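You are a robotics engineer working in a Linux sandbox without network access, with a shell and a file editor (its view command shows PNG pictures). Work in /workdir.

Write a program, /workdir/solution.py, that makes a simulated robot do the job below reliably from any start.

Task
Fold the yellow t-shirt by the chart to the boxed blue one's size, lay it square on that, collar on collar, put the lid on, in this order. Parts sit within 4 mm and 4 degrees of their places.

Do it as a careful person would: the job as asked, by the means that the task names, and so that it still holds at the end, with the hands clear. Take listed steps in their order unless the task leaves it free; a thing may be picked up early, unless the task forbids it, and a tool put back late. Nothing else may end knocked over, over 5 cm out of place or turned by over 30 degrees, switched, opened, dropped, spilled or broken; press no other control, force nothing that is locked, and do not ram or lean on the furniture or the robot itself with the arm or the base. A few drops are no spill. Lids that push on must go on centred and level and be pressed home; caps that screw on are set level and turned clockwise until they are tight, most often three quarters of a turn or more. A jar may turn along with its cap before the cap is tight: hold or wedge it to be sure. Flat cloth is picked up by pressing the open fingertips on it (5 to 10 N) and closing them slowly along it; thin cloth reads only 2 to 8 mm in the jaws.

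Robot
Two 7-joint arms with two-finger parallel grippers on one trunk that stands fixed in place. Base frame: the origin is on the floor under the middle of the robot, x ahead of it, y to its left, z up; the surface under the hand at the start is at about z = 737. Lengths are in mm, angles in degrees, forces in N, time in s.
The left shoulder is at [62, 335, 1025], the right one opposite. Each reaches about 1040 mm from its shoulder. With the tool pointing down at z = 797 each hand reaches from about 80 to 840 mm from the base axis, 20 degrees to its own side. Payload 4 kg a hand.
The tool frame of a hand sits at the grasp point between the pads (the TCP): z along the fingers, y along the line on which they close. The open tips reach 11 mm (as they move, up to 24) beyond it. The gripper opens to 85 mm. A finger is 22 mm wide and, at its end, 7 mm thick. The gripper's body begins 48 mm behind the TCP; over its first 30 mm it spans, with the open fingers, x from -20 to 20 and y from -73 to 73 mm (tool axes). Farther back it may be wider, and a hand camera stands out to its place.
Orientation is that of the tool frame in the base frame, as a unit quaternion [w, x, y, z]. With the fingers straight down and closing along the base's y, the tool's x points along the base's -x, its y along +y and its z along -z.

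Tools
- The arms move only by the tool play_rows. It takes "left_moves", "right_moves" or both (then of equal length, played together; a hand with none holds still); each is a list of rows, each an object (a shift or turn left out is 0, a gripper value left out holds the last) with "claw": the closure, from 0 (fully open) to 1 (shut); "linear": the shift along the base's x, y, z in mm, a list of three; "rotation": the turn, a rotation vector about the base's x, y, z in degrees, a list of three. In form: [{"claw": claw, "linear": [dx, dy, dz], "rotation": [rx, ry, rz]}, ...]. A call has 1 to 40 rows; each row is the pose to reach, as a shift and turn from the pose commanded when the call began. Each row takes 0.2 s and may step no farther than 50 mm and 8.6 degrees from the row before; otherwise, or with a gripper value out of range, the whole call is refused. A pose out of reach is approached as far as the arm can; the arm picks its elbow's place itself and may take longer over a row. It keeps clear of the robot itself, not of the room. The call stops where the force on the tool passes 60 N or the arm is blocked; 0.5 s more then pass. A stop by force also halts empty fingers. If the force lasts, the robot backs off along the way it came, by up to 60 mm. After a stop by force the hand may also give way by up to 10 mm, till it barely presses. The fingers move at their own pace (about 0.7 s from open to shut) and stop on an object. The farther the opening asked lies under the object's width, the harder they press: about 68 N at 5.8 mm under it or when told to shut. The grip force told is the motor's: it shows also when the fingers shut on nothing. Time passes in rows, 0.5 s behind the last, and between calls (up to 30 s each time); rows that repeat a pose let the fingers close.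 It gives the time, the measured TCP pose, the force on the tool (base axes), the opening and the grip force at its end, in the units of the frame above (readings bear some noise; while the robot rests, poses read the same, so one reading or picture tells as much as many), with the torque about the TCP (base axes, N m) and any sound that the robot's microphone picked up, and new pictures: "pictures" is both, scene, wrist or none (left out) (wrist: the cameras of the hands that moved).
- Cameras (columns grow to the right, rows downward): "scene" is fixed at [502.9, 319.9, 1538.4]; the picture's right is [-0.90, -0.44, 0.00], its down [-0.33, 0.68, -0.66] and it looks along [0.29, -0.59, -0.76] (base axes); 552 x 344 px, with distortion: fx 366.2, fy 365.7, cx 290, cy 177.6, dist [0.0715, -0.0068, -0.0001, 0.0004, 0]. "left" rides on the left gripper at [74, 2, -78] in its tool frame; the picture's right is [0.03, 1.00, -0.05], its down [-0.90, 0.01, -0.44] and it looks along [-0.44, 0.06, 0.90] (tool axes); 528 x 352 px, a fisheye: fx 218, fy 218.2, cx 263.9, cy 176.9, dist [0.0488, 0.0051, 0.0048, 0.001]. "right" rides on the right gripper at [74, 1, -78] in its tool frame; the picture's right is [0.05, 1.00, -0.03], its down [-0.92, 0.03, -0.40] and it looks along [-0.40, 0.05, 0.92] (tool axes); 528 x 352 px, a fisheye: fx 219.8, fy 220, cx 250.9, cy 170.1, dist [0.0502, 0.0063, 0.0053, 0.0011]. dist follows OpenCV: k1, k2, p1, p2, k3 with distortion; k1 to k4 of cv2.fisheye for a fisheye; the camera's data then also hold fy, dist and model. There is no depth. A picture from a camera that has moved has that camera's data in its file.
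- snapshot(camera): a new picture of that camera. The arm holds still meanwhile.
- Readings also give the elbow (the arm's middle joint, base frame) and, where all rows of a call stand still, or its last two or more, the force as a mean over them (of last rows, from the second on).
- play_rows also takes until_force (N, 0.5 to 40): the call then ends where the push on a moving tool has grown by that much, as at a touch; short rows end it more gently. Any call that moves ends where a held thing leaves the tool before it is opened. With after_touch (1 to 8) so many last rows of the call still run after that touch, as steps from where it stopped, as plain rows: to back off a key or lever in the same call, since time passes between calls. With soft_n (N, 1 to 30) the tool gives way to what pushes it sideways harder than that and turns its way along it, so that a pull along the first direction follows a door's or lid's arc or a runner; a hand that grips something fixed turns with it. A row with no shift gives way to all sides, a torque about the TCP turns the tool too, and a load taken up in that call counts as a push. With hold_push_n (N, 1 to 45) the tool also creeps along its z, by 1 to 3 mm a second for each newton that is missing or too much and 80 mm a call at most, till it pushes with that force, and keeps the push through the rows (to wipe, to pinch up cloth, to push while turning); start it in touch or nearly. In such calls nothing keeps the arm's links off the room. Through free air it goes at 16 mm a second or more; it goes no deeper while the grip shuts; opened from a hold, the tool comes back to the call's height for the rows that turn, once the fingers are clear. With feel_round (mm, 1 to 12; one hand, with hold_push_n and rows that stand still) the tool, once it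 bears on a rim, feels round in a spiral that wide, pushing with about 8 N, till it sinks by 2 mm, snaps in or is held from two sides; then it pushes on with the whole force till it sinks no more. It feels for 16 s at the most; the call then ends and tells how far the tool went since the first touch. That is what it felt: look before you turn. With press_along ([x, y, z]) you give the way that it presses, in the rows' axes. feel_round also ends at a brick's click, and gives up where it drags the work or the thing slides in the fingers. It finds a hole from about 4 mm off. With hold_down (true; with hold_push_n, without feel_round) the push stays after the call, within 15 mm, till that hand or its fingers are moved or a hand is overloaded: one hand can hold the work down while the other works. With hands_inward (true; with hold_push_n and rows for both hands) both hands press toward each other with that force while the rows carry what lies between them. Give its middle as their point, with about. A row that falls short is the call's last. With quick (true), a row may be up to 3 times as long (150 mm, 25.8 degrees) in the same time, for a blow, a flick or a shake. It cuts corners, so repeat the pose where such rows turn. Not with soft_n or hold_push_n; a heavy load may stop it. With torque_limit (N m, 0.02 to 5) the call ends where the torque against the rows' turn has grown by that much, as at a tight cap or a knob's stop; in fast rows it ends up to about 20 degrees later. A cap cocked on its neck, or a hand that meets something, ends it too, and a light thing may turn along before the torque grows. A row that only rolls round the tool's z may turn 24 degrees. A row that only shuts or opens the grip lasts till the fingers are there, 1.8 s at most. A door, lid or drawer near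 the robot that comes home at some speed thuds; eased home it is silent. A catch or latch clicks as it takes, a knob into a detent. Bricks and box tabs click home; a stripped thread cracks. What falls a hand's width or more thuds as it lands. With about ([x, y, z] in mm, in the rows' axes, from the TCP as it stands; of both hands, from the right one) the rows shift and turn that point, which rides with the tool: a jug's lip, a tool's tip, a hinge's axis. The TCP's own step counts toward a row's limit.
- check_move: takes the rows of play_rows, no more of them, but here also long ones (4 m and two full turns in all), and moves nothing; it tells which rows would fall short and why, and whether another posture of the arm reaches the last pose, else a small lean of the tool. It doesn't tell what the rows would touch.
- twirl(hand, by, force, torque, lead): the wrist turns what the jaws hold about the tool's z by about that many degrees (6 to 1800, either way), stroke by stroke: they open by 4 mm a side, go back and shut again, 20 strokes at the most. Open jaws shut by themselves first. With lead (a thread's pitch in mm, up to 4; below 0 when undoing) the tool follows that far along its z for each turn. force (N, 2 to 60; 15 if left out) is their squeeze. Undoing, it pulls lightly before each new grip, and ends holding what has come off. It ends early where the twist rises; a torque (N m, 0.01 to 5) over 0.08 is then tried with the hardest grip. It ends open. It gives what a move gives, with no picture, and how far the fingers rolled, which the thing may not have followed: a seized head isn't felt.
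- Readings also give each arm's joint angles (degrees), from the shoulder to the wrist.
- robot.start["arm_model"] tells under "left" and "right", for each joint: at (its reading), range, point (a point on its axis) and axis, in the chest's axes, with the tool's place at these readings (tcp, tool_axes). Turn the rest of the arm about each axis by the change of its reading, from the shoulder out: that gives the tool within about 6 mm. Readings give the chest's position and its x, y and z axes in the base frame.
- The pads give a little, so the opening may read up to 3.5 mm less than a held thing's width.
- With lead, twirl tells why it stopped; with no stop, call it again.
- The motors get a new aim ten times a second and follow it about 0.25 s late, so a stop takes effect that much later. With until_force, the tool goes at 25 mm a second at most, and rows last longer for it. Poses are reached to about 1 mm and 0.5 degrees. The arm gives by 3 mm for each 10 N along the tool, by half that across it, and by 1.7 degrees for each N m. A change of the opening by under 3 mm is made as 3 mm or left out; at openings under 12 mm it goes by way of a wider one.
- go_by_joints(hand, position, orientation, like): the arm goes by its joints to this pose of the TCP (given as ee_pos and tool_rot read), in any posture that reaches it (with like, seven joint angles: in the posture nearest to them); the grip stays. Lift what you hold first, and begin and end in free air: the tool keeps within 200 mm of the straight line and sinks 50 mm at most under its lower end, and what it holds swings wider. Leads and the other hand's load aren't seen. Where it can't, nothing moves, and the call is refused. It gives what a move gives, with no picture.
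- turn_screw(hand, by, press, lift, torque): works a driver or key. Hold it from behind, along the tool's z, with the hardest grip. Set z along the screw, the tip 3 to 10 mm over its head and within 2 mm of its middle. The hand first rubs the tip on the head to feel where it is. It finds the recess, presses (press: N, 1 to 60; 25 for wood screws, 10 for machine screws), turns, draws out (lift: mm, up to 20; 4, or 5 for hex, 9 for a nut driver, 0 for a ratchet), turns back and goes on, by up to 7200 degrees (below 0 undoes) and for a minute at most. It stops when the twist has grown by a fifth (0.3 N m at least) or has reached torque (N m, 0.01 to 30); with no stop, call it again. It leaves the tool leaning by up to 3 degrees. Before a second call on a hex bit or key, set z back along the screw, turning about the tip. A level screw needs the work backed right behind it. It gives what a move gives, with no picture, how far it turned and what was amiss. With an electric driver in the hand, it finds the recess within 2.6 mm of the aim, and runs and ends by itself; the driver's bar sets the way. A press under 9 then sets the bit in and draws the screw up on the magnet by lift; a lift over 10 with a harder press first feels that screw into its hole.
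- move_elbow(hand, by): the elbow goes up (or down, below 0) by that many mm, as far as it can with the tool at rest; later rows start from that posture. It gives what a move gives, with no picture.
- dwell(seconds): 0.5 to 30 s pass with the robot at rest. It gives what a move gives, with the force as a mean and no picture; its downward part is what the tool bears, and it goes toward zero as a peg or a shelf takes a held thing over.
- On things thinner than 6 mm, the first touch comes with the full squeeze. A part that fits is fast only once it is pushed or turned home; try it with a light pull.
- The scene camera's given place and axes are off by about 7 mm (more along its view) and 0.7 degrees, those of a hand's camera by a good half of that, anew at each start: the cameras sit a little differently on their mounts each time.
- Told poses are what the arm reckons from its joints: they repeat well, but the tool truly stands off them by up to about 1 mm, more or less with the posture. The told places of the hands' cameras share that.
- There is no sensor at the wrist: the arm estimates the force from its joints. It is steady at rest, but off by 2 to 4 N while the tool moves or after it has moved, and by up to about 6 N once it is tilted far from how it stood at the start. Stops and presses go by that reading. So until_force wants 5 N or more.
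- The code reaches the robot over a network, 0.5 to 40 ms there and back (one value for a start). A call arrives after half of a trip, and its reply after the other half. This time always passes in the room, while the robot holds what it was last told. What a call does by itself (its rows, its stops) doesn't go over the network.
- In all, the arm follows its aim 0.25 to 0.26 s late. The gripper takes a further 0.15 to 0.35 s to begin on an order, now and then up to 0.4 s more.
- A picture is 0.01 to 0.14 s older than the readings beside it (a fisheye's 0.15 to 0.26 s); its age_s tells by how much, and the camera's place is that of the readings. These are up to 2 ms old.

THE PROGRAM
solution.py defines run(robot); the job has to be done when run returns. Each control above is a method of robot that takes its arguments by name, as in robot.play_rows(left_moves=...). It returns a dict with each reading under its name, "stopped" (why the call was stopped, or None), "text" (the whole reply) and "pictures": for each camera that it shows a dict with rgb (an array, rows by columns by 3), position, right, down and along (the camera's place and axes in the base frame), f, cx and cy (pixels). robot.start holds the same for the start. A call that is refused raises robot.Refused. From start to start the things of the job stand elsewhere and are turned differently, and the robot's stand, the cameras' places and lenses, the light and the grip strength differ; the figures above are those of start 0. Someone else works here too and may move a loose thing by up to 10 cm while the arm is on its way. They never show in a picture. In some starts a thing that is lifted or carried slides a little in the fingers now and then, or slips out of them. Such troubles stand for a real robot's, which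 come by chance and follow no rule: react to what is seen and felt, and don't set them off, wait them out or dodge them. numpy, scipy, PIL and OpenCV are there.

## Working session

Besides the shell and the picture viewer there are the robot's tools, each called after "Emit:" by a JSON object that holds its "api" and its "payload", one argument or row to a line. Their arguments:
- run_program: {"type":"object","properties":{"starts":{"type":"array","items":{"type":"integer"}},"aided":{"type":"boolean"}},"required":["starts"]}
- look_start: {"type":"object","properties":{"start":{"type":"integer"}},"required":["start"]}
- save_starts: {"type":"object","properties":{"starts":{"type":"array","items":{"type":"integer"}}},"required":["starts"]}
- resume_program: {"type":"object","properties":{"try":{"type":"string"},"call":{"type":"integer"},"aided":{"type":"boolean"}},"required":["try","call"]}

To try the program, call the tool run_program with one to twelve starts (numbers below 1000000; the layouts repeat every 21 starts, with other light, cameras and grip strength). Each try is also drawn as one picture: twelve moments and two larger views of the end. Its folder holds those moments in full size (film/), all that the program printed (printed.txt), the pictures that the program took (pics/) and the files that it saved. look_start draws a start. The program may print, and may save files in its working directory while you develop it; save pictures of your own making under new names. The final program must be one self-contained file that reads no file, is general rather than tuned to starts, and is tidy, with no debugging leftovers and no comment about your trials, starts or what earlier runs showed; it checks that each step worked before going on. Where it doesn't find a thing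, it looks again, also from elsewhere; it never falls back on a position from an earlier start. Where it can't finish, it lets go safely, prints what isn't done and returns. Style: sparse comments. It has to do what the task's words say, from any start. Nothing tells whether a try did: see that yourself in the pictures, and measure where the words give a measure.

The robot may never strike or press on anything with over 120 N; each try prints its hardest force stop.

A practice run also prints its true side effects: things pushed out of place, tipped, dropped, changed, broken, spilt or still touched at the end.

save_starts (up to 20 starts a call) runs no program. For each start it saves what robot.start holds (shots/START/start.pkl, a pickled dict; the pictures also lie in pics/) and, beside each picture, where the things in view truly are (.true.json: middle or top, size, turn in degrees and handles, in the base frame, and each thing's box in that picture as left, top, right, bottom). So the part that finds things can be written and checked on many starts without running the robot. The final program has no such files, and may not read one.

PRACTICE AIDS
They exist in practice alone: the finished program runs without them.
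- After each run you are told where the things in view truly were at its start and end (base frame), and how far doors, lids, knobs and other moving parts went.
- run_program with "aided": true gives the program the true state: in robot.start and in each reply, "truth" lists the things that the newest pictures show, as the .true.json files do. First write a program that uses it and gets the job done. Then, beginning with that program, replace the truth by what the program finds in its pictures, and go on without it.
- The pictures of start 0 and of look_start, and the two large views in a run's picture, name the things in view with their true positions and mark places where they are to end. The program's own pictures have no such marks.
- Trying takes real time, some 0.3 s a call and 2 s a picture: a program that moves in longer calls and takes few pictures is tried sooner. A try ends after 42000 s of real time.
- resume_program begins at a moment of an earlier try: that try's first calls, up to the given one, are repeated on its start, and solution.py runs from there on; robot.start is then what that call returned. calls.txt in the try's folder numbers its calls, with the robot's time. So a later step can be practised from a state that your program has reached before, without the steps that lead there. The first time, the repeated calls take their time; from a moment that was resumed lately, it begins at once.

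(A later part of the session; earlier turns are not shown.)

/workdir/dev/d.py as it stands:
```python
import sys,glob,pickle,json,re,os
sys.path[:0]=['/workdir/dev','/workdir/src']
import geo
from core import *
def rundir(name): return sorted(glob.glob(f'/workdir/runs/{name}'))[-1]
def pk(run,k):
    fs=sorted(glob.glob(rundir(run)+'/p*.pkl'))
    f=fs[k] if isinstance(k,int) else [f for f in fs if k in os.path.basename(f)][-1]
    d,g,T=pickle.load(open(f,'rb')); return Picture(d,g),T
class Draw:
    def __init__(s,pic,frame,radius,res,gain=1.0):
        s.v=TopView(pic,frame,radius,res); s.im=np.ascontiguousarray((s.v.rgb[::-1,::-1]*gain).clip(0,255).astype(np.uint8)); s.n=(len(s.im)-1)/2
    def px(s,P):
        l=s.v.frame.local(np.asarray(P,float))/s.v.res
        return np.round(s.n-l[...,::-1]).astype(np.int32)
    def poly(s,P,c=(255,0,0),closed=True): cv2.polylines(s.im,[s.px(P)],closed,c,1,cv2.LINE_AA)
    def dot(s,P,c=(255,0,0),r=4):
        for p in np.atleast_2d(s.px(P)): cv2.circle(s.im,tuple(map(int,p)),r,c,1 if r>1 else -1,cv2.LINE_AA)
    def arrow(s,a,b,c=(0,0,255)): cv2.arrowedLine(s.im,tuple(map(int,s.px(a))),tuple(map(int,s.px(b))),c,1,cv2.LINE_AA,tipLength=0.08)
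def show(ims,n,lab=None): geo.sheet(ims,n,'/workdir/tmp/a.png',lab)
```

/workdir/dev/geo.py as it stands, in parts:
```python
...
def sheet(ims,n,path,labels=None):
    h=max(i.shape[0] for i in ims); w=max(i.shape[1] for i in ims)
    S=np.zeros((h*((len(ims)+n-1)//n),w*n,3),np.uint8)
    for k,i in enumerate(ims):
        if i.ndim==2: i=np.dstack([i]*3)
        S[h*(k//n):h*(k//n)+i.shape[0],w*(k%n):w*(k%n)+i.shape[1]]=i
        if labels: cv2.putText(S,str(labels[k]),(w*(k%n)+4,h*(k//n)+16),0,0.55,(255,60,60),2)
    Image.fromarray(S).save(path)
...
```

Emit:
{"api": "run_program", "payload": {
  "starts": [40,41,42,43,44,45,46,48,51,57,58,59],
  "aided": true
}}

```text
start 40: the program ran to its end; ended at 137 s after 79 calls; force stops 0; side effects: none; picture: runs/030_start40/film.png
truly, at the start (base frame, mm): yellow baby t-shirt middle [638.0, -296.0, 738.0], its own corners (two of the hem, then the upper outer ends) [[412.0, -305.0, 738.0], [564.0, -83.0, 741.0], [829.0, -173.0, 739.0], [593.0, -519.0, 739.0]], the middle of its top edge [771.0, -387.0, 738.0], 100% lying open; white bow lid middle [210.0, -791.0, 787.0], turned -117.0 degrees
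truly, at the end (base frame, mm): yellow baby t-shirt middle [551.0, -232.0, 748.0], its own corners (two of the hem, then the upper outer ends) [[603.0, -317.0, 740.0], [653.0, -270.0, 738.0], [529.0, -254.0, 750.0], [584.0, -206.0, 750.0]], the middle of its top edge [613.0, -284.0, 738.0], 26% lying open; white bow lid middle [210.0, -791.0, 787.0], turned -117.0 degrees; folded blue baby t-shirt middle [396.0, -593.0, 752.0]; baby gift box middle [398.0, -593.0, 756.0], turned -118.0 degrees

start 41: the program ran to its end; ended at 151 s after 89 calls; force stops 0; side effects: none; picture: runs/030_start41/film.png
truly, at the start (base frame, mm): yellow baby t-shirt middle [643.0, -275.0, 751.0], its own corners (two of the hem, then the upper outer ends) [[425.0, -286.0, 749.0], [572.0, -61.0, 752.0], [671.0, -210.0, 761.0], [612.0, -495.0, 750.0]], the middle of its top edge [784.0, -356.0, 749.0], 92% lying open; white bow lid middle [277.0, -769.0, 799.0], turned -159.0 degrees; folded blue baby t-shirt middle [456.0, -555.0, 764.0]; baby gift box middle [458.0, -555.0, 768.0], turned -121.0 degrees
truly, at the end (base frame, mm): yellow baby t-shirt middle [563.0, -201.0, 761.0], its own corners (two of the hem, then the upper outer ends) [[631.0, -264.0, 751.0], [675.0, -193.0, 771.0], [542.0, -236.0, 763.0], [594.0, -166.0, 764.0]], the middle of its top edge [638.0, -238.0, 749.0], 26% lying open; white bow lid middle [277.0, -769.0, 799.0], turned -159.0 degrees; folded blue baby t-shirt middle [456.0, -555.0, 764.0]; baby gift box middle [458.0, -555.0, 768.0], turned -121.0 degrees

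start 42: the program ran to its end; ended at 131 s after 76 calls; force stops 0; side effects: none; picture: runs/030_start42/film.png
truly, at the start (base frame, mm): yellow baby t-shirt middle [732.0, 55.0, 740.0], its own corners (two of the hem, then the upper outer ends) [[552.0, -65.0, 748.0], [552.0, 187.0, 741.0], [824.0, 262.0, 740.0], [809.0, -155.0, 738.0]], the middle of its top edge [891.0, 51.0, 739.0], 100% lying open; white bow lid middle [622.0, -568.0, 789.0], turned -85.0 degrees; folded blue baby t-shirt middle [659.0, -270.0, 754.0]; baby gift box middle [661.0, -269.0, 757.0], turned -94.0 degrees
truly, at the end (base frame, mm): yellow baby t-shirt middle [621.0, 89.0, 751.0], its own corners (two of the hem, then the upper outer ends) [[716.0, 49.0, 745.0], [715.0, 105.0, 742.0], [631.0, 64.0, 748.0], [626.0, 119.0, 753.0]], the middle of its top edge [702.0, 97.0, 739.0], 28% lying open; white bow lid middle [622.0, -568.0, 789.0], turned -85.0 degrees; folded blue baby t-shirt middle [659.0, -270.0, 754.0]; baby gift box middle [661.0, -269.0, 757.0], turned -94.0 degrees

start 43: the program ran to its end; ended at 173 s after 103 calls; force stops 0; side effects: none; picture: runs/030_start43/film.png
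truly, at the start (base frame, mm): yellow baby t-shirt middle [722.0, -58.0, 745.0], its own corners (two of the hem, then the upper outer ends) [[508.0, -138.0, 744.0], [691.0, -34.0, 767.0], [851.0, 131.0, 745.0], [752.0, -275.0, 744.0]], the middle of its top edge [873.0, -89.0, 743.0], 94% lying open; white bow lid middle [684.0, -649.0, 792.0], turned -117.0 degrees; folded blue baby t-shirt middle [593.0, -373.0, 758.0]; baby gift box middle [595.0, -372.0, 761.0], turned -101.0 degrees
truly, at the end (base frame, mm): yellow baby t-shirt middle [614.0, 25.0, 753.0], its own corners (two of the hem, then the upper outer ends) [[683.0, -40.0, 757.0], [723.0, 53.0, 744.0], [598.0, 15.0, 753.0], [615.0, 40.0, 758.0]], the middle of its top edge [690.0, -1.0, 743.0], 28% lying open; white bow lid middle [684.0, -649.0, 792.0], turned -117.0 degrees

start 44: the program ran to its end; ended at 149 s after 87 calls; force stops 0; side effects: none; picture: runs/030_start44/film.png
truly, at the start (base frame, mm): yellow baby t-shirt middle [742.0, 72.0, 738.0], its own corners (two of the hem, then the upper outer ends) [[558.0, -49.0, 736.0], [572.0, 220.0, 738.0], [856.0, 256.0, 737.0], [829.0, -127.0, 736.0]], the middle of its top edge [877.0, 37.0, 736.0], 96% lying open; white bow lid middle [703.0, -567.0, 787.0], turned -81.0 degrees
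truly, at the end (base frame, mm): yellow baby t-shirt middle [627.0, 117.0, 747.0], its own corners (two of the hem, then the upper outer ends) [[723.0, 87.0, 743.0], [722.0, 159.0, 746.0], [637.0, 94.0, 749.0], [643.0, 147.0, 746.0]], the middle of its top edge [705.0, 91.0, 736.0], 29% lying open; white bow lid middle [703.0, -567.0, 787.0], turned -81.0 degrees

start 45: the program ran to its end; ended at 134 s after 79 calls; force stops 0; side effects: none; picture: runs/030_start45/film.png
truly, at the start (base frame, mm): yellow baby t-shirt middle [650.0, -269.0, 737.0], its own corners (two of the hem, then the upper outer ends) [[424.0, -288.0, 737.0], [566.0, -59.0, 740.0], [835.0, -138.0, 738.0], [614.0, -494.0, 738.0]], the middle of its top edge [786.0, -355.0, 737.0], 100% lying open; white bow lid middle [341.0, -791.0, 785.0], turned -108.0 degrees; folded blue baby t-shirt middle [415.0, -563.0, 751.0]; baby gift box middle [417.0, -563.0, 755.0], turned -113.0 degrees
truly, at the end (base frame, mm): yellow baby t-shirt middle [548.0, -210.0, 748.0], its own corners (two of the hem, then the upper outer ends) [[605.0, -290.0, 740.0], [649.0, -231.0, 744.0], [531.0, -244.0, 745.0], [576.0, -187.0, 748.0]], the middle of its top edge [624.0, -247.0, 737.0], 29% lying open; white bow lid middle [341.0, -791.0, 785.0], turned -108.0 degrees; folded blue baby t-shirt middle [415.0, -563.0, 751.0]; baby gift box middle [417.0, -563.0, 755.0], turned -113.0 degrees

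start 46: the program ran to its end; ended at 130 s after 76 calls; force stops 0; side effects: none; picture: runs/030_start46/film.png
truly, at the start (base frame, mm): yellow baby t-shirt middle [687.0, 188.0, 749.0], its own corners (two of the hem, then the upper outer ends) [[554.0, 56.0, 748.0], [493.0, 303.0, 750.0], [754.0, 404.0, 749.0], [790.0, -12.0, 749.0]], the middle of its top edge [846.0, 202.0, 748.0], 100% lying open; white bow lid middle [708.0, -449.0, 798.0], turned -107.0 degrees
truly, at the end (base frame, mm): yellow baby t-shirt middle [575.0, 178.0, 760.0], its own corners (two of the hem, then the upper outer ends) [[672.0, 160.0, 755.0], [661.0, 218.0, 750.0], [585.0, 149.0, 760.0], [582.0, 211.0, 761.0]], the middle of its top edge [658.0, 194.0, 748.0], 27% lying open; white bow lid middle [708.0, -449.0, 798.0], turned -107.0 degrees

start 48: the program ran to its end; ended at 145 s after 87 calls; force stops 0; side effects: none; picture: runs/030_start48/film.png
truly, at the start (base frame, mm): yellow baby t-shirt middle [718.0, 85.0, 746.0], its own corners (two of the hem, then the upper outer ends) [[524.0, -30.0, 744.0], [618.0, 137.0, 765.0], [807.0, 291.0, 743.0], [790.0, -125.0, 745.0]], the middle of its top edge [872.0, 80.0, 744.0], 95% lying open; white bow lid middle [670.0, -517.0, 793.0], turned -76.0 degrees
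truly, at the end (base frame, mm): yellow baby t-shirt middle [595.0, 99.0, 755.0], its own corners (two of the hem, then the upper outer ends) [[679.0, 63.0, 757.0], [692.0, 136.0, 756.0], [585.0, 74.0, 756.0], [615.0, 126.0, 759.0]], the middle of its top edge [676.0, 94.0, 744.0], 27% lying open; white bow lid middle [670.0, -517.0, 793.0], turned -76.0 degrees; folded blue baby t-shirt middle [681.0, -263.0, 759.0]; baby gift box middle [683.0, -262.0, 762.0], turned -93.0 degrees

start 51: the program ran to its end; ended at 130 s after 76 calls; force stops 0; side effects: none; picture: runs/030_start51/film.png
truly, at the start (base frame, mm): yellow baby t-shirt middle [713.0, -17.0, 751.0], its own corners (two of the hem, then the upper outer ends) [[506.0, -108.0, 750.0], [567.0, 125.0, 750.0], [842.0, 169.0, 751.0], [755.0, -240.0, 752.0]], the middle of its top edge [870.0, -51.0, 750.0], 100% lying open; white bow lid middle [586.0, -611.0, 800.0], turned -85.0 degrees; folded blue baby t-shirt middle [624.0, -375.0, 765.0]; baby gift box middle [626.0, -374.0, 769.0], turned -90.0 degrees
truly, at the end (base frame, mm): yellow baby t-shirt middle [601.0, 34.0, 762.0], its own corners (two of the hem, then the upper outer ends) [[680.0, -25.0, 757.0], [701.0, 53.0, 760.0], [587.0, 10.0, 766.0], [620.0, 75.0, 762.0]], the middle of its top edge [687.0, 27.0, 750.0], 26% lying open; white bow lid middle [586.0, -611.0, 800.0], turned -85.0 degrees

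start 57: the program ran to its end; ended at 165 s after 98 calls; force stops 0; side effects: none; picture: runs/030_start57/film.png
truly, at the start (base frame, mm): yellow baby t-shirt middle [705.0, 144.0, 735.0], its own corners (two of the hem, then the upper outer ends) [[534.0, -3.0, 733.0], [518.0, 266.0, 736.0], [787.0, 347.0, 734.0], [822.0, -30.0, 734.0]], the middle of its top edge [854.0, 142.0, 736.0], 98% lying open; white bow lid middle [735.0, -464.0, 784.0], turned -76.0 degrees
truly, at the end (base frame, mm): yellow baby t-shirt middle [588.0, 161.0, 744.0], its own corners (two of the hem, then the upper outer ends) [[686.0, 129.0, 733.0], [679.0, 192.0, 740.0], [592.0, 130.0, 744.0], [601.0, 197.0, 746.0]], the middle of its top edge [668.0, 156.0, 733.0], 27% lying open; white bow lid middle [735.0, -464.0, 784.0], turned -76.0 degrees

start 58: the program ran to its end; ended at 127 s after 76 calls; force stops 0; side effects: none; picture: runs/030_start58/film.png
truly, at the start (base frame, mm): yellow baby t-shirt middle [703.0, 24.0, 740.0], its own corners (two of the hem, then the upper outer ends) [[508.0, -88.0, 739.0], [547.0, 157.0, 740.0], [810.0, 222.0, 739.0], [767.0, -192.0, 741.0]], the middle of its top edge [863.0, 7.0, 739.0], 100% lying open; white bow lid middle [574.0, -620.0, 788.0], turned -103.0 degrees; folded blue baby t-shirt middle [616.0, -315.0, 754.0]; baby gift box middle [618.0, -315.0, 758.0], turned -105.0 degrees
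truly, at the end (base frame, mm): yellow baby t-shirt middle [610.0, 34.0, 750.0], its own corners (two of the hem, then the upper outer ends) [[692.0, -12.0, 750.0], [702.0, 43.0, 745.0], [605.0, 4.0, 753.0], [630.0, 73.0, 753.0]], the middle of its top edge [695.0, 26.0, 739.0], 26% lying open; white bow lid middle [574.0, -620.0, 788.0], turned -103.0 degrees; folded blue baby t-shirt middle [616.0, -315.0, 754.0]; baby gift box middle [618.0, -315.0, 758.0], turned -105.0 degrees

start 59: the program ran to its end; ended at 149 s after 87 calls; force stops 0; side effects: none; picture: runs/030_start59/film.png
truly, at the start (base frame, mm): yellow baby t-shirt middle [732.0, -78.0, 751.0], its own corners (two of the hem, then the upper outer ends) [[522.0, -161.0, 750.0], [592.0, 99.0, 752.0], [873.0, 99.0, 751.0], [771.0, -263.0, 759.0]], the middle of its top edge [885.0, -122.0, 750.0], 100% lying open; white bow lid middle [630.0, -701.0, 800.0], turned -98.0 degrees
truly, at the end (base frame, mm): yellow baby t-shirt middle [615.0, -58.0, 760.0], its own corners (two of the hem, then the upper outer ends) [[698.0, -110.0, 756.0], [709.0, -46.0, 760.0], [614.0, -91.0, 762.0], [621.0, -39.0, 758.0]], the middle of its top edge [697.0, -81.0, 750.0], 27% lying open; white bow lid middle [630.0, -701.0, 800.0], turned -98.0 degrees; folded blue baby t-shirt middle [589.0, -412.0, 764.0]; baby gift box middle [591.0, -411.0, 768.0], turned -114.0 degrees
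```

```bash
cd /workdir; python3 dev/strip.py '030_*'; python3 dev/rep.py '030_*' | grep -v "truth in box"
```

```text
030_start40  first [  -1   -1   -1] width [   0   -2   -4] mid-neck [  -3   -2   -3] hem corners [ -26   27] [[32, 35], [-37, -24]]
030_start41  first [  -1   -1    1] width [  -5   -7   -5] mid-neck [  -3   -2   -3] hem corners [ -25   28] [[30, 34], [-38, -23]]
030_start42  first [  -1    3    7] width [  -5    1    7] mid-neck [   0   -1    0] hem corners [ -22   25] [[0, 21], [-55, 17]]
030_start43  first [   0    4    2] width [  11   11    9] mid-neck [   6    8    7] hem corners [ -43   43] [[-2, 22], [-44, 4]]
030_start44  first [   5    7   11] width [   5    3    7] mid-neck [  10   11   11] hem corners [ -33   31] [[1, 26], [-55, 22]]
030_start45  first [   3    1   -1] width [   8    4    2] mid-neck [  -5   -5   -6] hem corners [ -38   34] [[32, 35], [-36, -23]]
030_start46  first [  -1    1    1] width [  -1    3    3] mid-neck [  -1   -3   -3] hem corners [ -21   29] [[17, 39], [-37, -25]]
030_start48  first [  -5   -5   -1] width [   1    5    7] mid-neck [  -2   -6   -3] hem corners [ -25   33] [[1, 21], [-54, 17]]
030_start51  first [   9   -1   -7] width [   7   -3   -7] mid-neck [  -7   -6   -8] hem corners [ -30   41] [[-10, 17], [-49, 12]]
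030_start57  first [   1    7    7] width [  -2    2   -0] mid-neck [   6    8    7] hem corners [ -34   22] [[12, 34], [-46, -22]]
030_start58  first [  -7   -5   -7] width [  -6   -6   -8] mid-neck [  -6   -4   -5] hem corners [ -22   16] [[-4, 19], [-48, 10]]
030_start59  first [  -1   -3   -3] width [  -1   -3   -1] mid-neck [  -0   -1   -0] hem corners [ -29   25] [[-23, 8], [-44, 5]]
[   0    1    1    1    1    1   -0   -0   -0] [   4    4    5    5    5    6    5    6    5]
== 40 strokes 0 pinch 3 turn 3 slides 0 clamps 0 lidgrips 0 moved 0 | reach 75.03 75.90 | reach 75.68 75.90 []
       {'strip': [341.9, 151.4], 'packet': [167.6, 151.7]}
== 41 strokes 1 pinch 3 turn 3 slides 0 clamps 0 lidgrips 0 moved 0 | reach 72.69 74.42 | reach 71.86 74.42 []
       {'strip': [334.2, 143.7], 'packet': [161.3, 144.4]}
== 42 strokes 0 pinch 3 turn 3 slides 0 clamps 0 lidgrips 0 moved 0 | reach 79.68 76.48 | reach 77.60 76.48 []
       {'strip': [341.2, 155.2], 'packet': [166.9, 159.9]}
== 43 strokes 1 pinch 3 turn 3 slides 1 clamps 0 lidgrips 0 moved 1 | reach 81.60 76.54 | reach 82.24 76.54 []
       {'strip': [318.9, 164.5], 'packet': [157.6, 161.6]}
== 44 strokes 1 pinch 3 turn 3 slides 0 clamps 0 lidgrips 0 moved 0 | reach 84.78 76.40 | reach 79.67 76.40 []
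       {'strip': [339.8, 159.3], 'packet': [165.2, 165.6]}
== 45 strokes 0 pinch 3 turn 3 slides 0 clamps 0 lidgrips 0 moved 0 | reach 78.79 77.86 | reach 80.71 77.86 []
       {'strip': [346.3, 161.4], 'packet': [168.5, 163.4]}
== 46 strokes 0 pinch 3 turn 3 slides 0 clamps 0 lidgrips 0 moved 0 | reach 79.80 77.65 | reach 79.19 77.65 []
       {'strip': [347.5, 158.4], 'packet': [168.1, 155.4]}
== 48 strokes 1 pinch 3 turn 3 slides 0 clamps 0 lidgrips 0 moved 0 | reach 73.25 75.65 | reach 78.23 75.65 []
       {'strip': [327.9, 156.5], 'packet': [164.4, 154.5]}
== 51 strokes 0 pinch 3 turn 3 slides 0 clamps 0 lidgrips 0 moved 0 | reach 74.76 74.45 | reach 73.78 74.45 []
       {'strip': [338.0, 147.6], 'packet': [164.4, 152.2]}
== 57 strokes 2 pinch 3 turn 3 slides 0 clamps 0 lidgrips 0 moved 0 | reach 79.85 74.08 | reach 74.86 74.08 []
       {'strip': [333.8, 149.7], 'packet': [161.1, 144.5]}
== 58 strokes 0 pinch 3 turn 3 slides 0 clamps 0 lidgrips 0 moved 0 | reach 70.17 76.05 | reach 73.27 76.05 []
       {'strip': [340.1, 146.6], 'packet': [164.0, 144.0]}
== 59 strokes 1 pinch 3 turn 3 slides 0 clamps 0 lidgrips 0 moved 0 | reach 73.83 76.37 | reach 76.15 76.37 []
       {'strip': [339.6, 152.3], 'packet': [163.2, 147.5]}
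```

View /workdir/tmp/a.png

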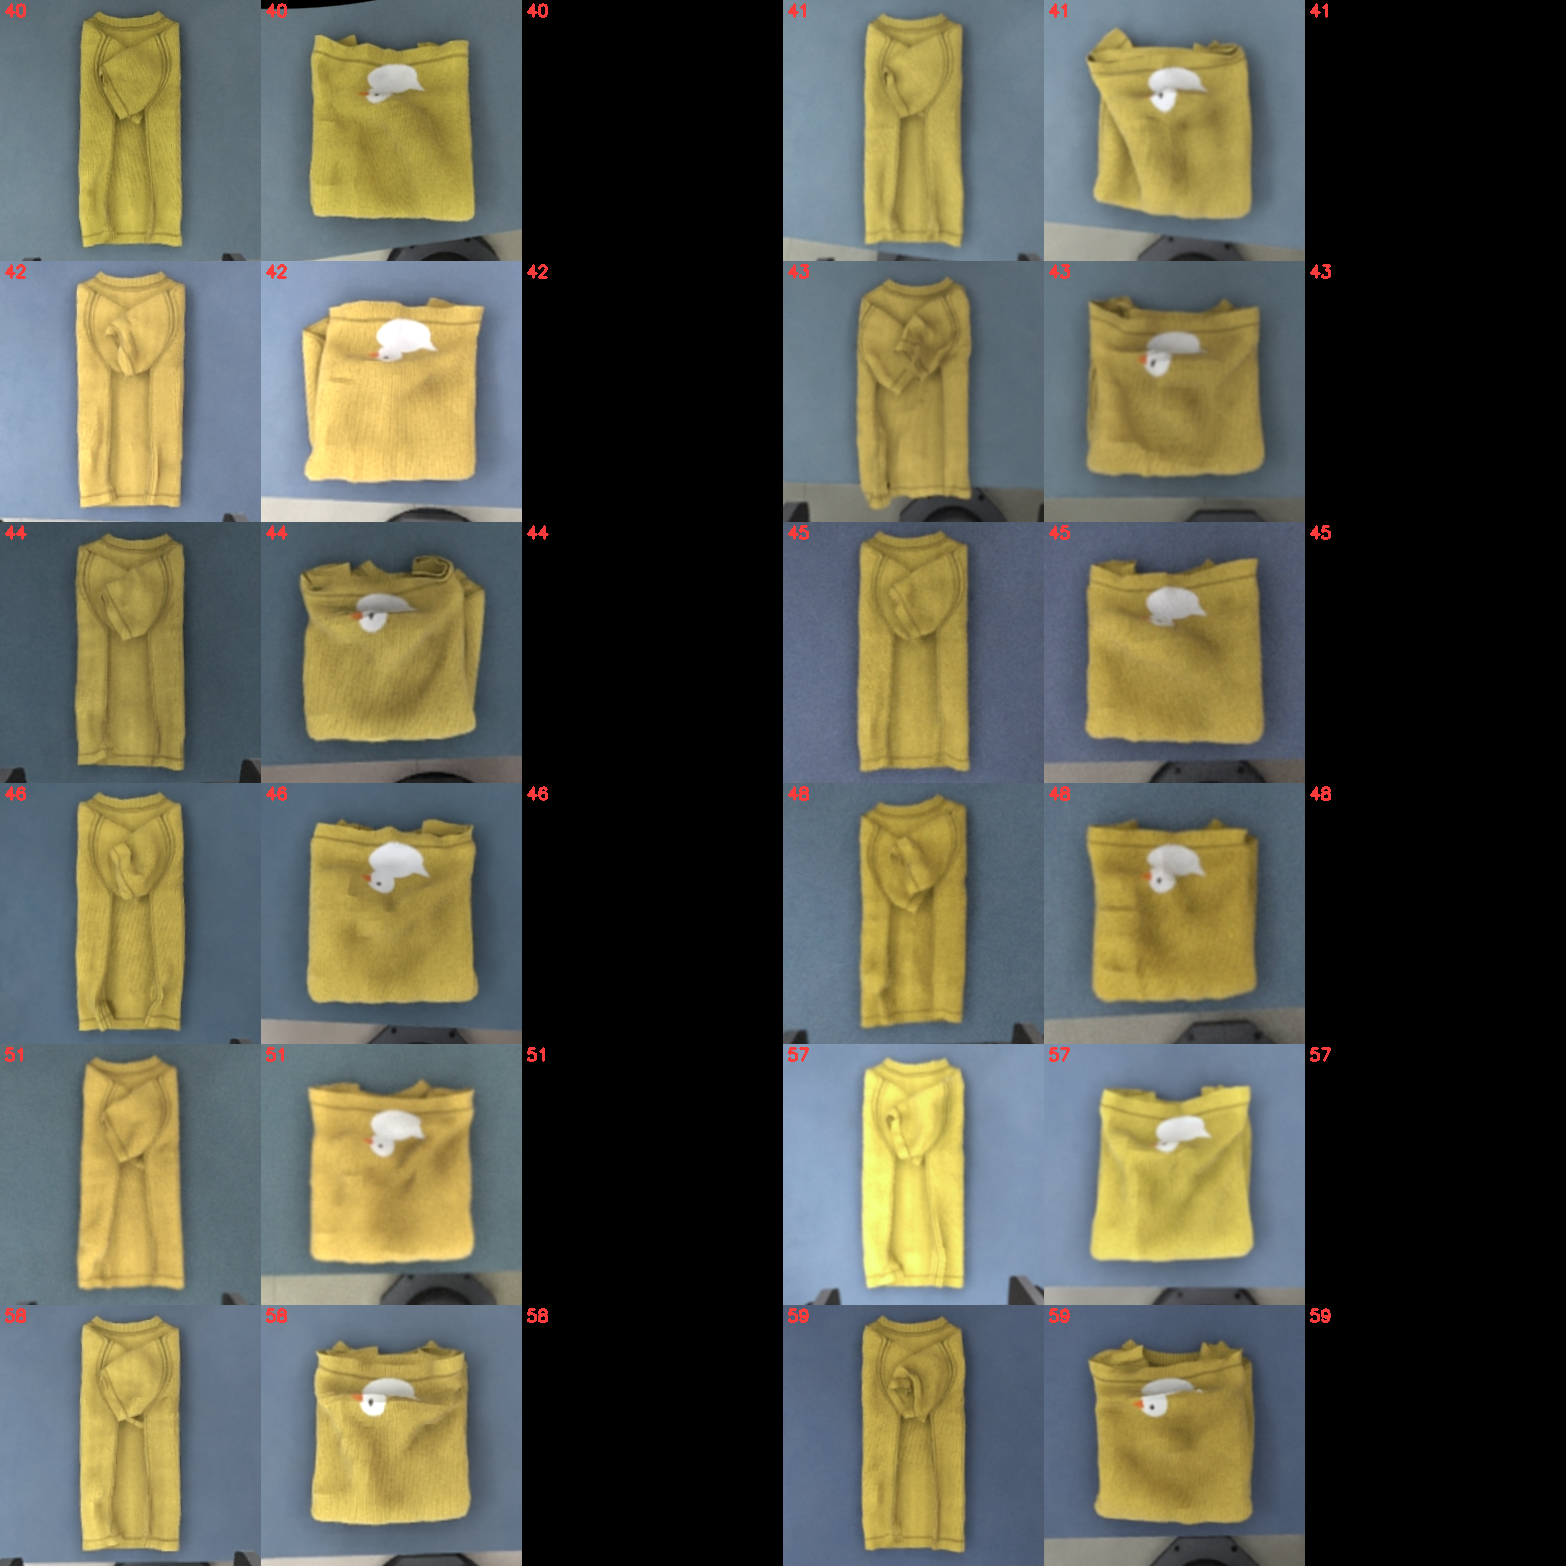

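```bash
cd /workdir; grep -v "^  " runs/030_start43/log.txt | sed -n '30,110p' | cut -c1-210
```

```text
#26 [32s t=41.5] travel:631 stop=None
#28 snap {'camera': 'right'} [[[722.0, -58.0, 745.0], [[844.0, 140.0, 745.0], [508.0, -138.0, 744.0], [742.0, -280.0, 745.0], [897.0, -48.0, 743.0]], 768.0, [[508.0, -138.0, 744.0], [691.0, -34.0, 767.0], [851.
#28 === find_box -> F([ 594.8 -371.6  782.9], -11.2)
#28 === find_pile -> (F([ 589.4 -370.7  762.9], -12.2), ([161.3, 153.1]))
#28 === survey -> None
#28 >>> fold_side
#28 >>> spread
#29 [35s t=44.8] travel:631 stop=None
#31 snap {'camera': 'right'} [[[722.0, -58.0, 745.0], [[844.0, 140.0, 745.0], [508.0, -138.0, 744.0], [742.0, -280.0, 745.0], [897.0, -48.0, 743.0]], 768.0, [[508.0, -138.0, 744.0], [691.0, -34.0, 767.0], [851.
#31 === fit_shirt -> (F([538.7  -5.8 744.9], -14.3), 0.98)
gaps [107.4  51.4   1.1   1.6   4.8   1.1   1.1   1.5]
#31 >>> stroke
plan 50 0.09 {'left': [(-5, 9), (-4, 7), (-3, 5), (-3, 4)], 'right': [(6, 3), (6, 3), (6, 3), (6, 3)]}
#32 can True
#33 [44s t=53.1] come_down:667 stop=None
#35 snap {'camera': 'left'} [[[722.0, -58.0, 745.0], [[844.0, 140.0, 745.0], [508.0, -138.0, 744.0], [742.0, -280.0, 745.0], [897.0, -48.0, 743.0]], 768.0, [[508.0, -138.0, 744.0], [691.0, -34.0, 767.0], [851.0
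#36 snap {'camera': 'right'} [[[722.0, -58.0, 745.0], [[844.0, 140.0, 745.0], [508.0, -138.0, 744.0], [742.0, -280.0, 745.0], [897.0, -48.0, 743.0]], 768.0, [[508.0, -138.0, 744.0], [691.0, -34.0, 767.0], [851.
#36 === has_moved -> False
#36 === has_moved -> False
#37 [57s t=57.4] come_down:671 stop=None
#38 [89s t=60.1] stroke:804 stop=None
#38 === stroke -> None
#39 [102s t=62.4] withdraw:625 stop=None
#40 [104s t=66.5] travel:631 stop=None
#42 snap {'camera': 'right'} [[[665.0, 14.0, 744.0], [[772.0, 189.0, 744.0], [526.0, 183.0, 742.0], [480.0, -66.0, 751.0], [744.0, -155.0, 753.0]], 757.0, [[482.0, -56.0, 751.0], [527.0, 177.0, 735.0], [772.0, 
#42 === fit_shirt -> (F([500.4  54.7 744.9], -12.0), 0.89)
gaps [23.4  0.8  1.   1.5  0.8  0.7  0.5  0.7]
#42 === spread -> <<run_path>.Cloth object at 0x7fd2084e0b00>
plan 50 2.63 {'left': [(16, 0), (12, -4), (8, -2), (8, -4)], 'right': [(27, 0), (22, 0), (20, 12), (18, 18)]}
#43 can True
#44 [110s t=72.3] come_down:667 stop=None
#46 snap {'camera': 'left'} [[[665.0, 14.0, 744.0], [[772.0, 189.0, 744.0], [526.0, 183.0, 742.0], [480.0, -66.0, 751.0], [744.0, -155.0, 753.0]], 757.0, [[482.0, -56.0, 751.0], [527.0, 177.0, 735.0], [772.0, 1
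#47 snap {'camera': 'right'} [[[665.0, 14.0, 744.0], [[772.0, 189.0, 744.0], [526.0, 183.0, 742.0], [480.0, -66.0, 751.0], [744.0, -155.0, 753.0]], 757.0, [[482.0, -56.0, 751.0], [527.0, 177.0, 735.0], [772.0, 
#47 === has_moved -> False
#47 === has_moved -> True
#47 >>> spread
#48 [113s t=75.6] withdraw:625 stop=None
#49 [115s t=78.4] travel:631 stop=None
#51 snap {'camera': 'right'} [[[665.0, 14.0, 744.0], [[772.0, 189.0, 744.0], [526.0, 183.0, 742.0], [480.0, -66.0, 751.0], [744.0, -155.0, 753.0]], 757.0, [[482.0, -56.0, 751.0], [527.0, 177.0, 735.0], [772.0, 
#51 === fit_shirt -> (F([499.9  53.7 744.9], -11.6), 0.89)
gaps [0.9 1.1 0.9 1.9 0.8 0.9 0.6 0.5]
#51 === spread -> <<run_path>.Cloth object at 0x7fd208fe3570>
plan 50 2.21 {'left': [(15, 0), (11, -4), (6, -2), (9, -2)], 'right': [(26, 0), (18, 1), (11, 18), (11, 22)]}
#52 can True
#53 [120s t=84.3] come_down:667 stop=None
#55 snap {'camera': 'left'} [[[665.0, 14.0, 744.0], [[772.0, 189.0, 744.0], [526.0, 183.0, 742.0], [480.0, -66.0, 751.0], [744.0, -155.0, 753.0]], 757.0, [[482.0, -56.0, 751.0], [527.0, 177.0, 735.0], [772.0, 1
#56 snap {'camera': 'right'} [[[665.0, 14.0, 744.0], [[772.0, 189.0, 744.0], [526.0, 183.0, 742.0], [480.0, -66.0, 751.0], [744.0, -155.0, 753.0]], 757.0, [[482.0, -56.0, 751.0], [527.0, 177.0, 735.0], [772.0, 
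#56 === has_moved -> False
#56 === has_moved -> False
#57 [130s t=88.3] come_down:671 stop=None
#58 [154s t=90.5] pinch:830 stop=None
#59 [215s t=95.4] turn_over:851 stop=None
#60 [232s t=97.9] release:843 stop=None
#61 [234s t=99.9] withdraw:625 stop=None
#62 [235s t=102.8] travel:631 stop=None
#64 snap {'camera': 'right'} [[[661.0, -2.0, 746.0], [[812.0, 59.0, 750.0], [511.0, 119.0, 735.0], [480.0, -66.0, 751.0], [695.0, -187.0, 752.0]], 773.0, [[482.0, -56.0, 751.0], [510.0, 94.0, 771.0], [715.0, -8
#64 === fit_shirt -> (F([501.8  54.9 744.9], -13.3), 0.89)
reach 81.60 76.54
#64 === fold_side -> None
#64 >>> fold_side
#64 >>> spread
#65 [238s t=105.9] travel:631 stop=None
#67 snap {'camera': 'right'} [[[661.0, -2.0, 746.0], [[812.0, 59.0, 750.0], [511.0, 119.0, 735.0], [480.0, -66.0, 751.0], [695.0, -187.0, 752.0]], 773.0, [[482.0, -56.0, 751.0], [510.0, 94.0, 771.0], [715.0, -8
#67 === fit_shirt -> (F([502.3  55.7 744.9], -13.3), 0.89)
gaps [1.3 1.1 1.1 0.5]
#67 === spread -> <<run_path>.Cloth object at 0x7fd21b196c60>
plan 50 1.54 {'left': [(1, 0), (1, -1), (3, -22), (6, -44)], 'right': [(1, 0), (1, 3), (3, 0), (12, 4)]}
#68 can True
#69 [244s t=111.8] come_down:667 stop=None
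#71 snap {'camera': 'left'} [[[661.0, -2.0, 746.0], [[812.0, 59.0, 750.0], [511.0, 119.0, 735.0], [480.0, -66.0, 751.0], [695.0, -187.0, 752.0]], 773.0, [[482.0, -56.0, 751.0], [510.0, 94.0, 771.0], [715.0, -8.
#72 snap {'camera': 'right'} [[[661.0, -2.0, 746.0], [[812.0, 59.0, 750.0], [511.0, 119.0, 735.0], [480.0, -66.0, 751.0], [695.0, -187.0, 752.0]], 773.0, [[482.0, -56.0, 751.0], [510.0, 94.0, 771.0], [715.0, -8
#72 === has_moved -> False
#72 === has_moved -> False
#73 [252s t=115.9] come_down:671 stop=None
#74 [269s t=117.4] pinch:830 stop=None
#75 [326s t=123.1] turn_over:851 stop=None
#76 [345s t=125.6] release:843 stop=None
#77 [346s t=127.1] withdraw:625 stop=None
#78 [347s t=129.1] travel:631 stop=None
#80 snap {'camera': 'right'} [[[664.0, 15.0, 748.0], [[812.0, 59.0, 751.0], [510.0, 120.0, 735.0], [486.0, -31.0, 749.0], [795.0, -92.0, 747.0]], 778.0, [[498.0, 7.0, 749.0], [508.0, 93.0, 769.0], [715.0, -10.0
#80 === fit_rectangle -> (F([655.7  16.2 748.9], -12.6), ([318.9, 164.5]))
```

```bash
cd /workdir; python3 - <<'EOF'
import sys,glob,os
sys.path.insert(0,'/workdir/dev')
from geo import *
fs=sorted(glob.glob('/workdir/runs/030_start43/pics/*.png'))[10:]
fs=[f for f in fs if 'right' in f]
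sheet([np.array(Image.open(f).convert('RGB'))[:,60:-60] for f in fs],4,'/workdir/tmp/a.png',[os.path.basename(f) for f in fs])
EOF
```

```text
(no output)
```

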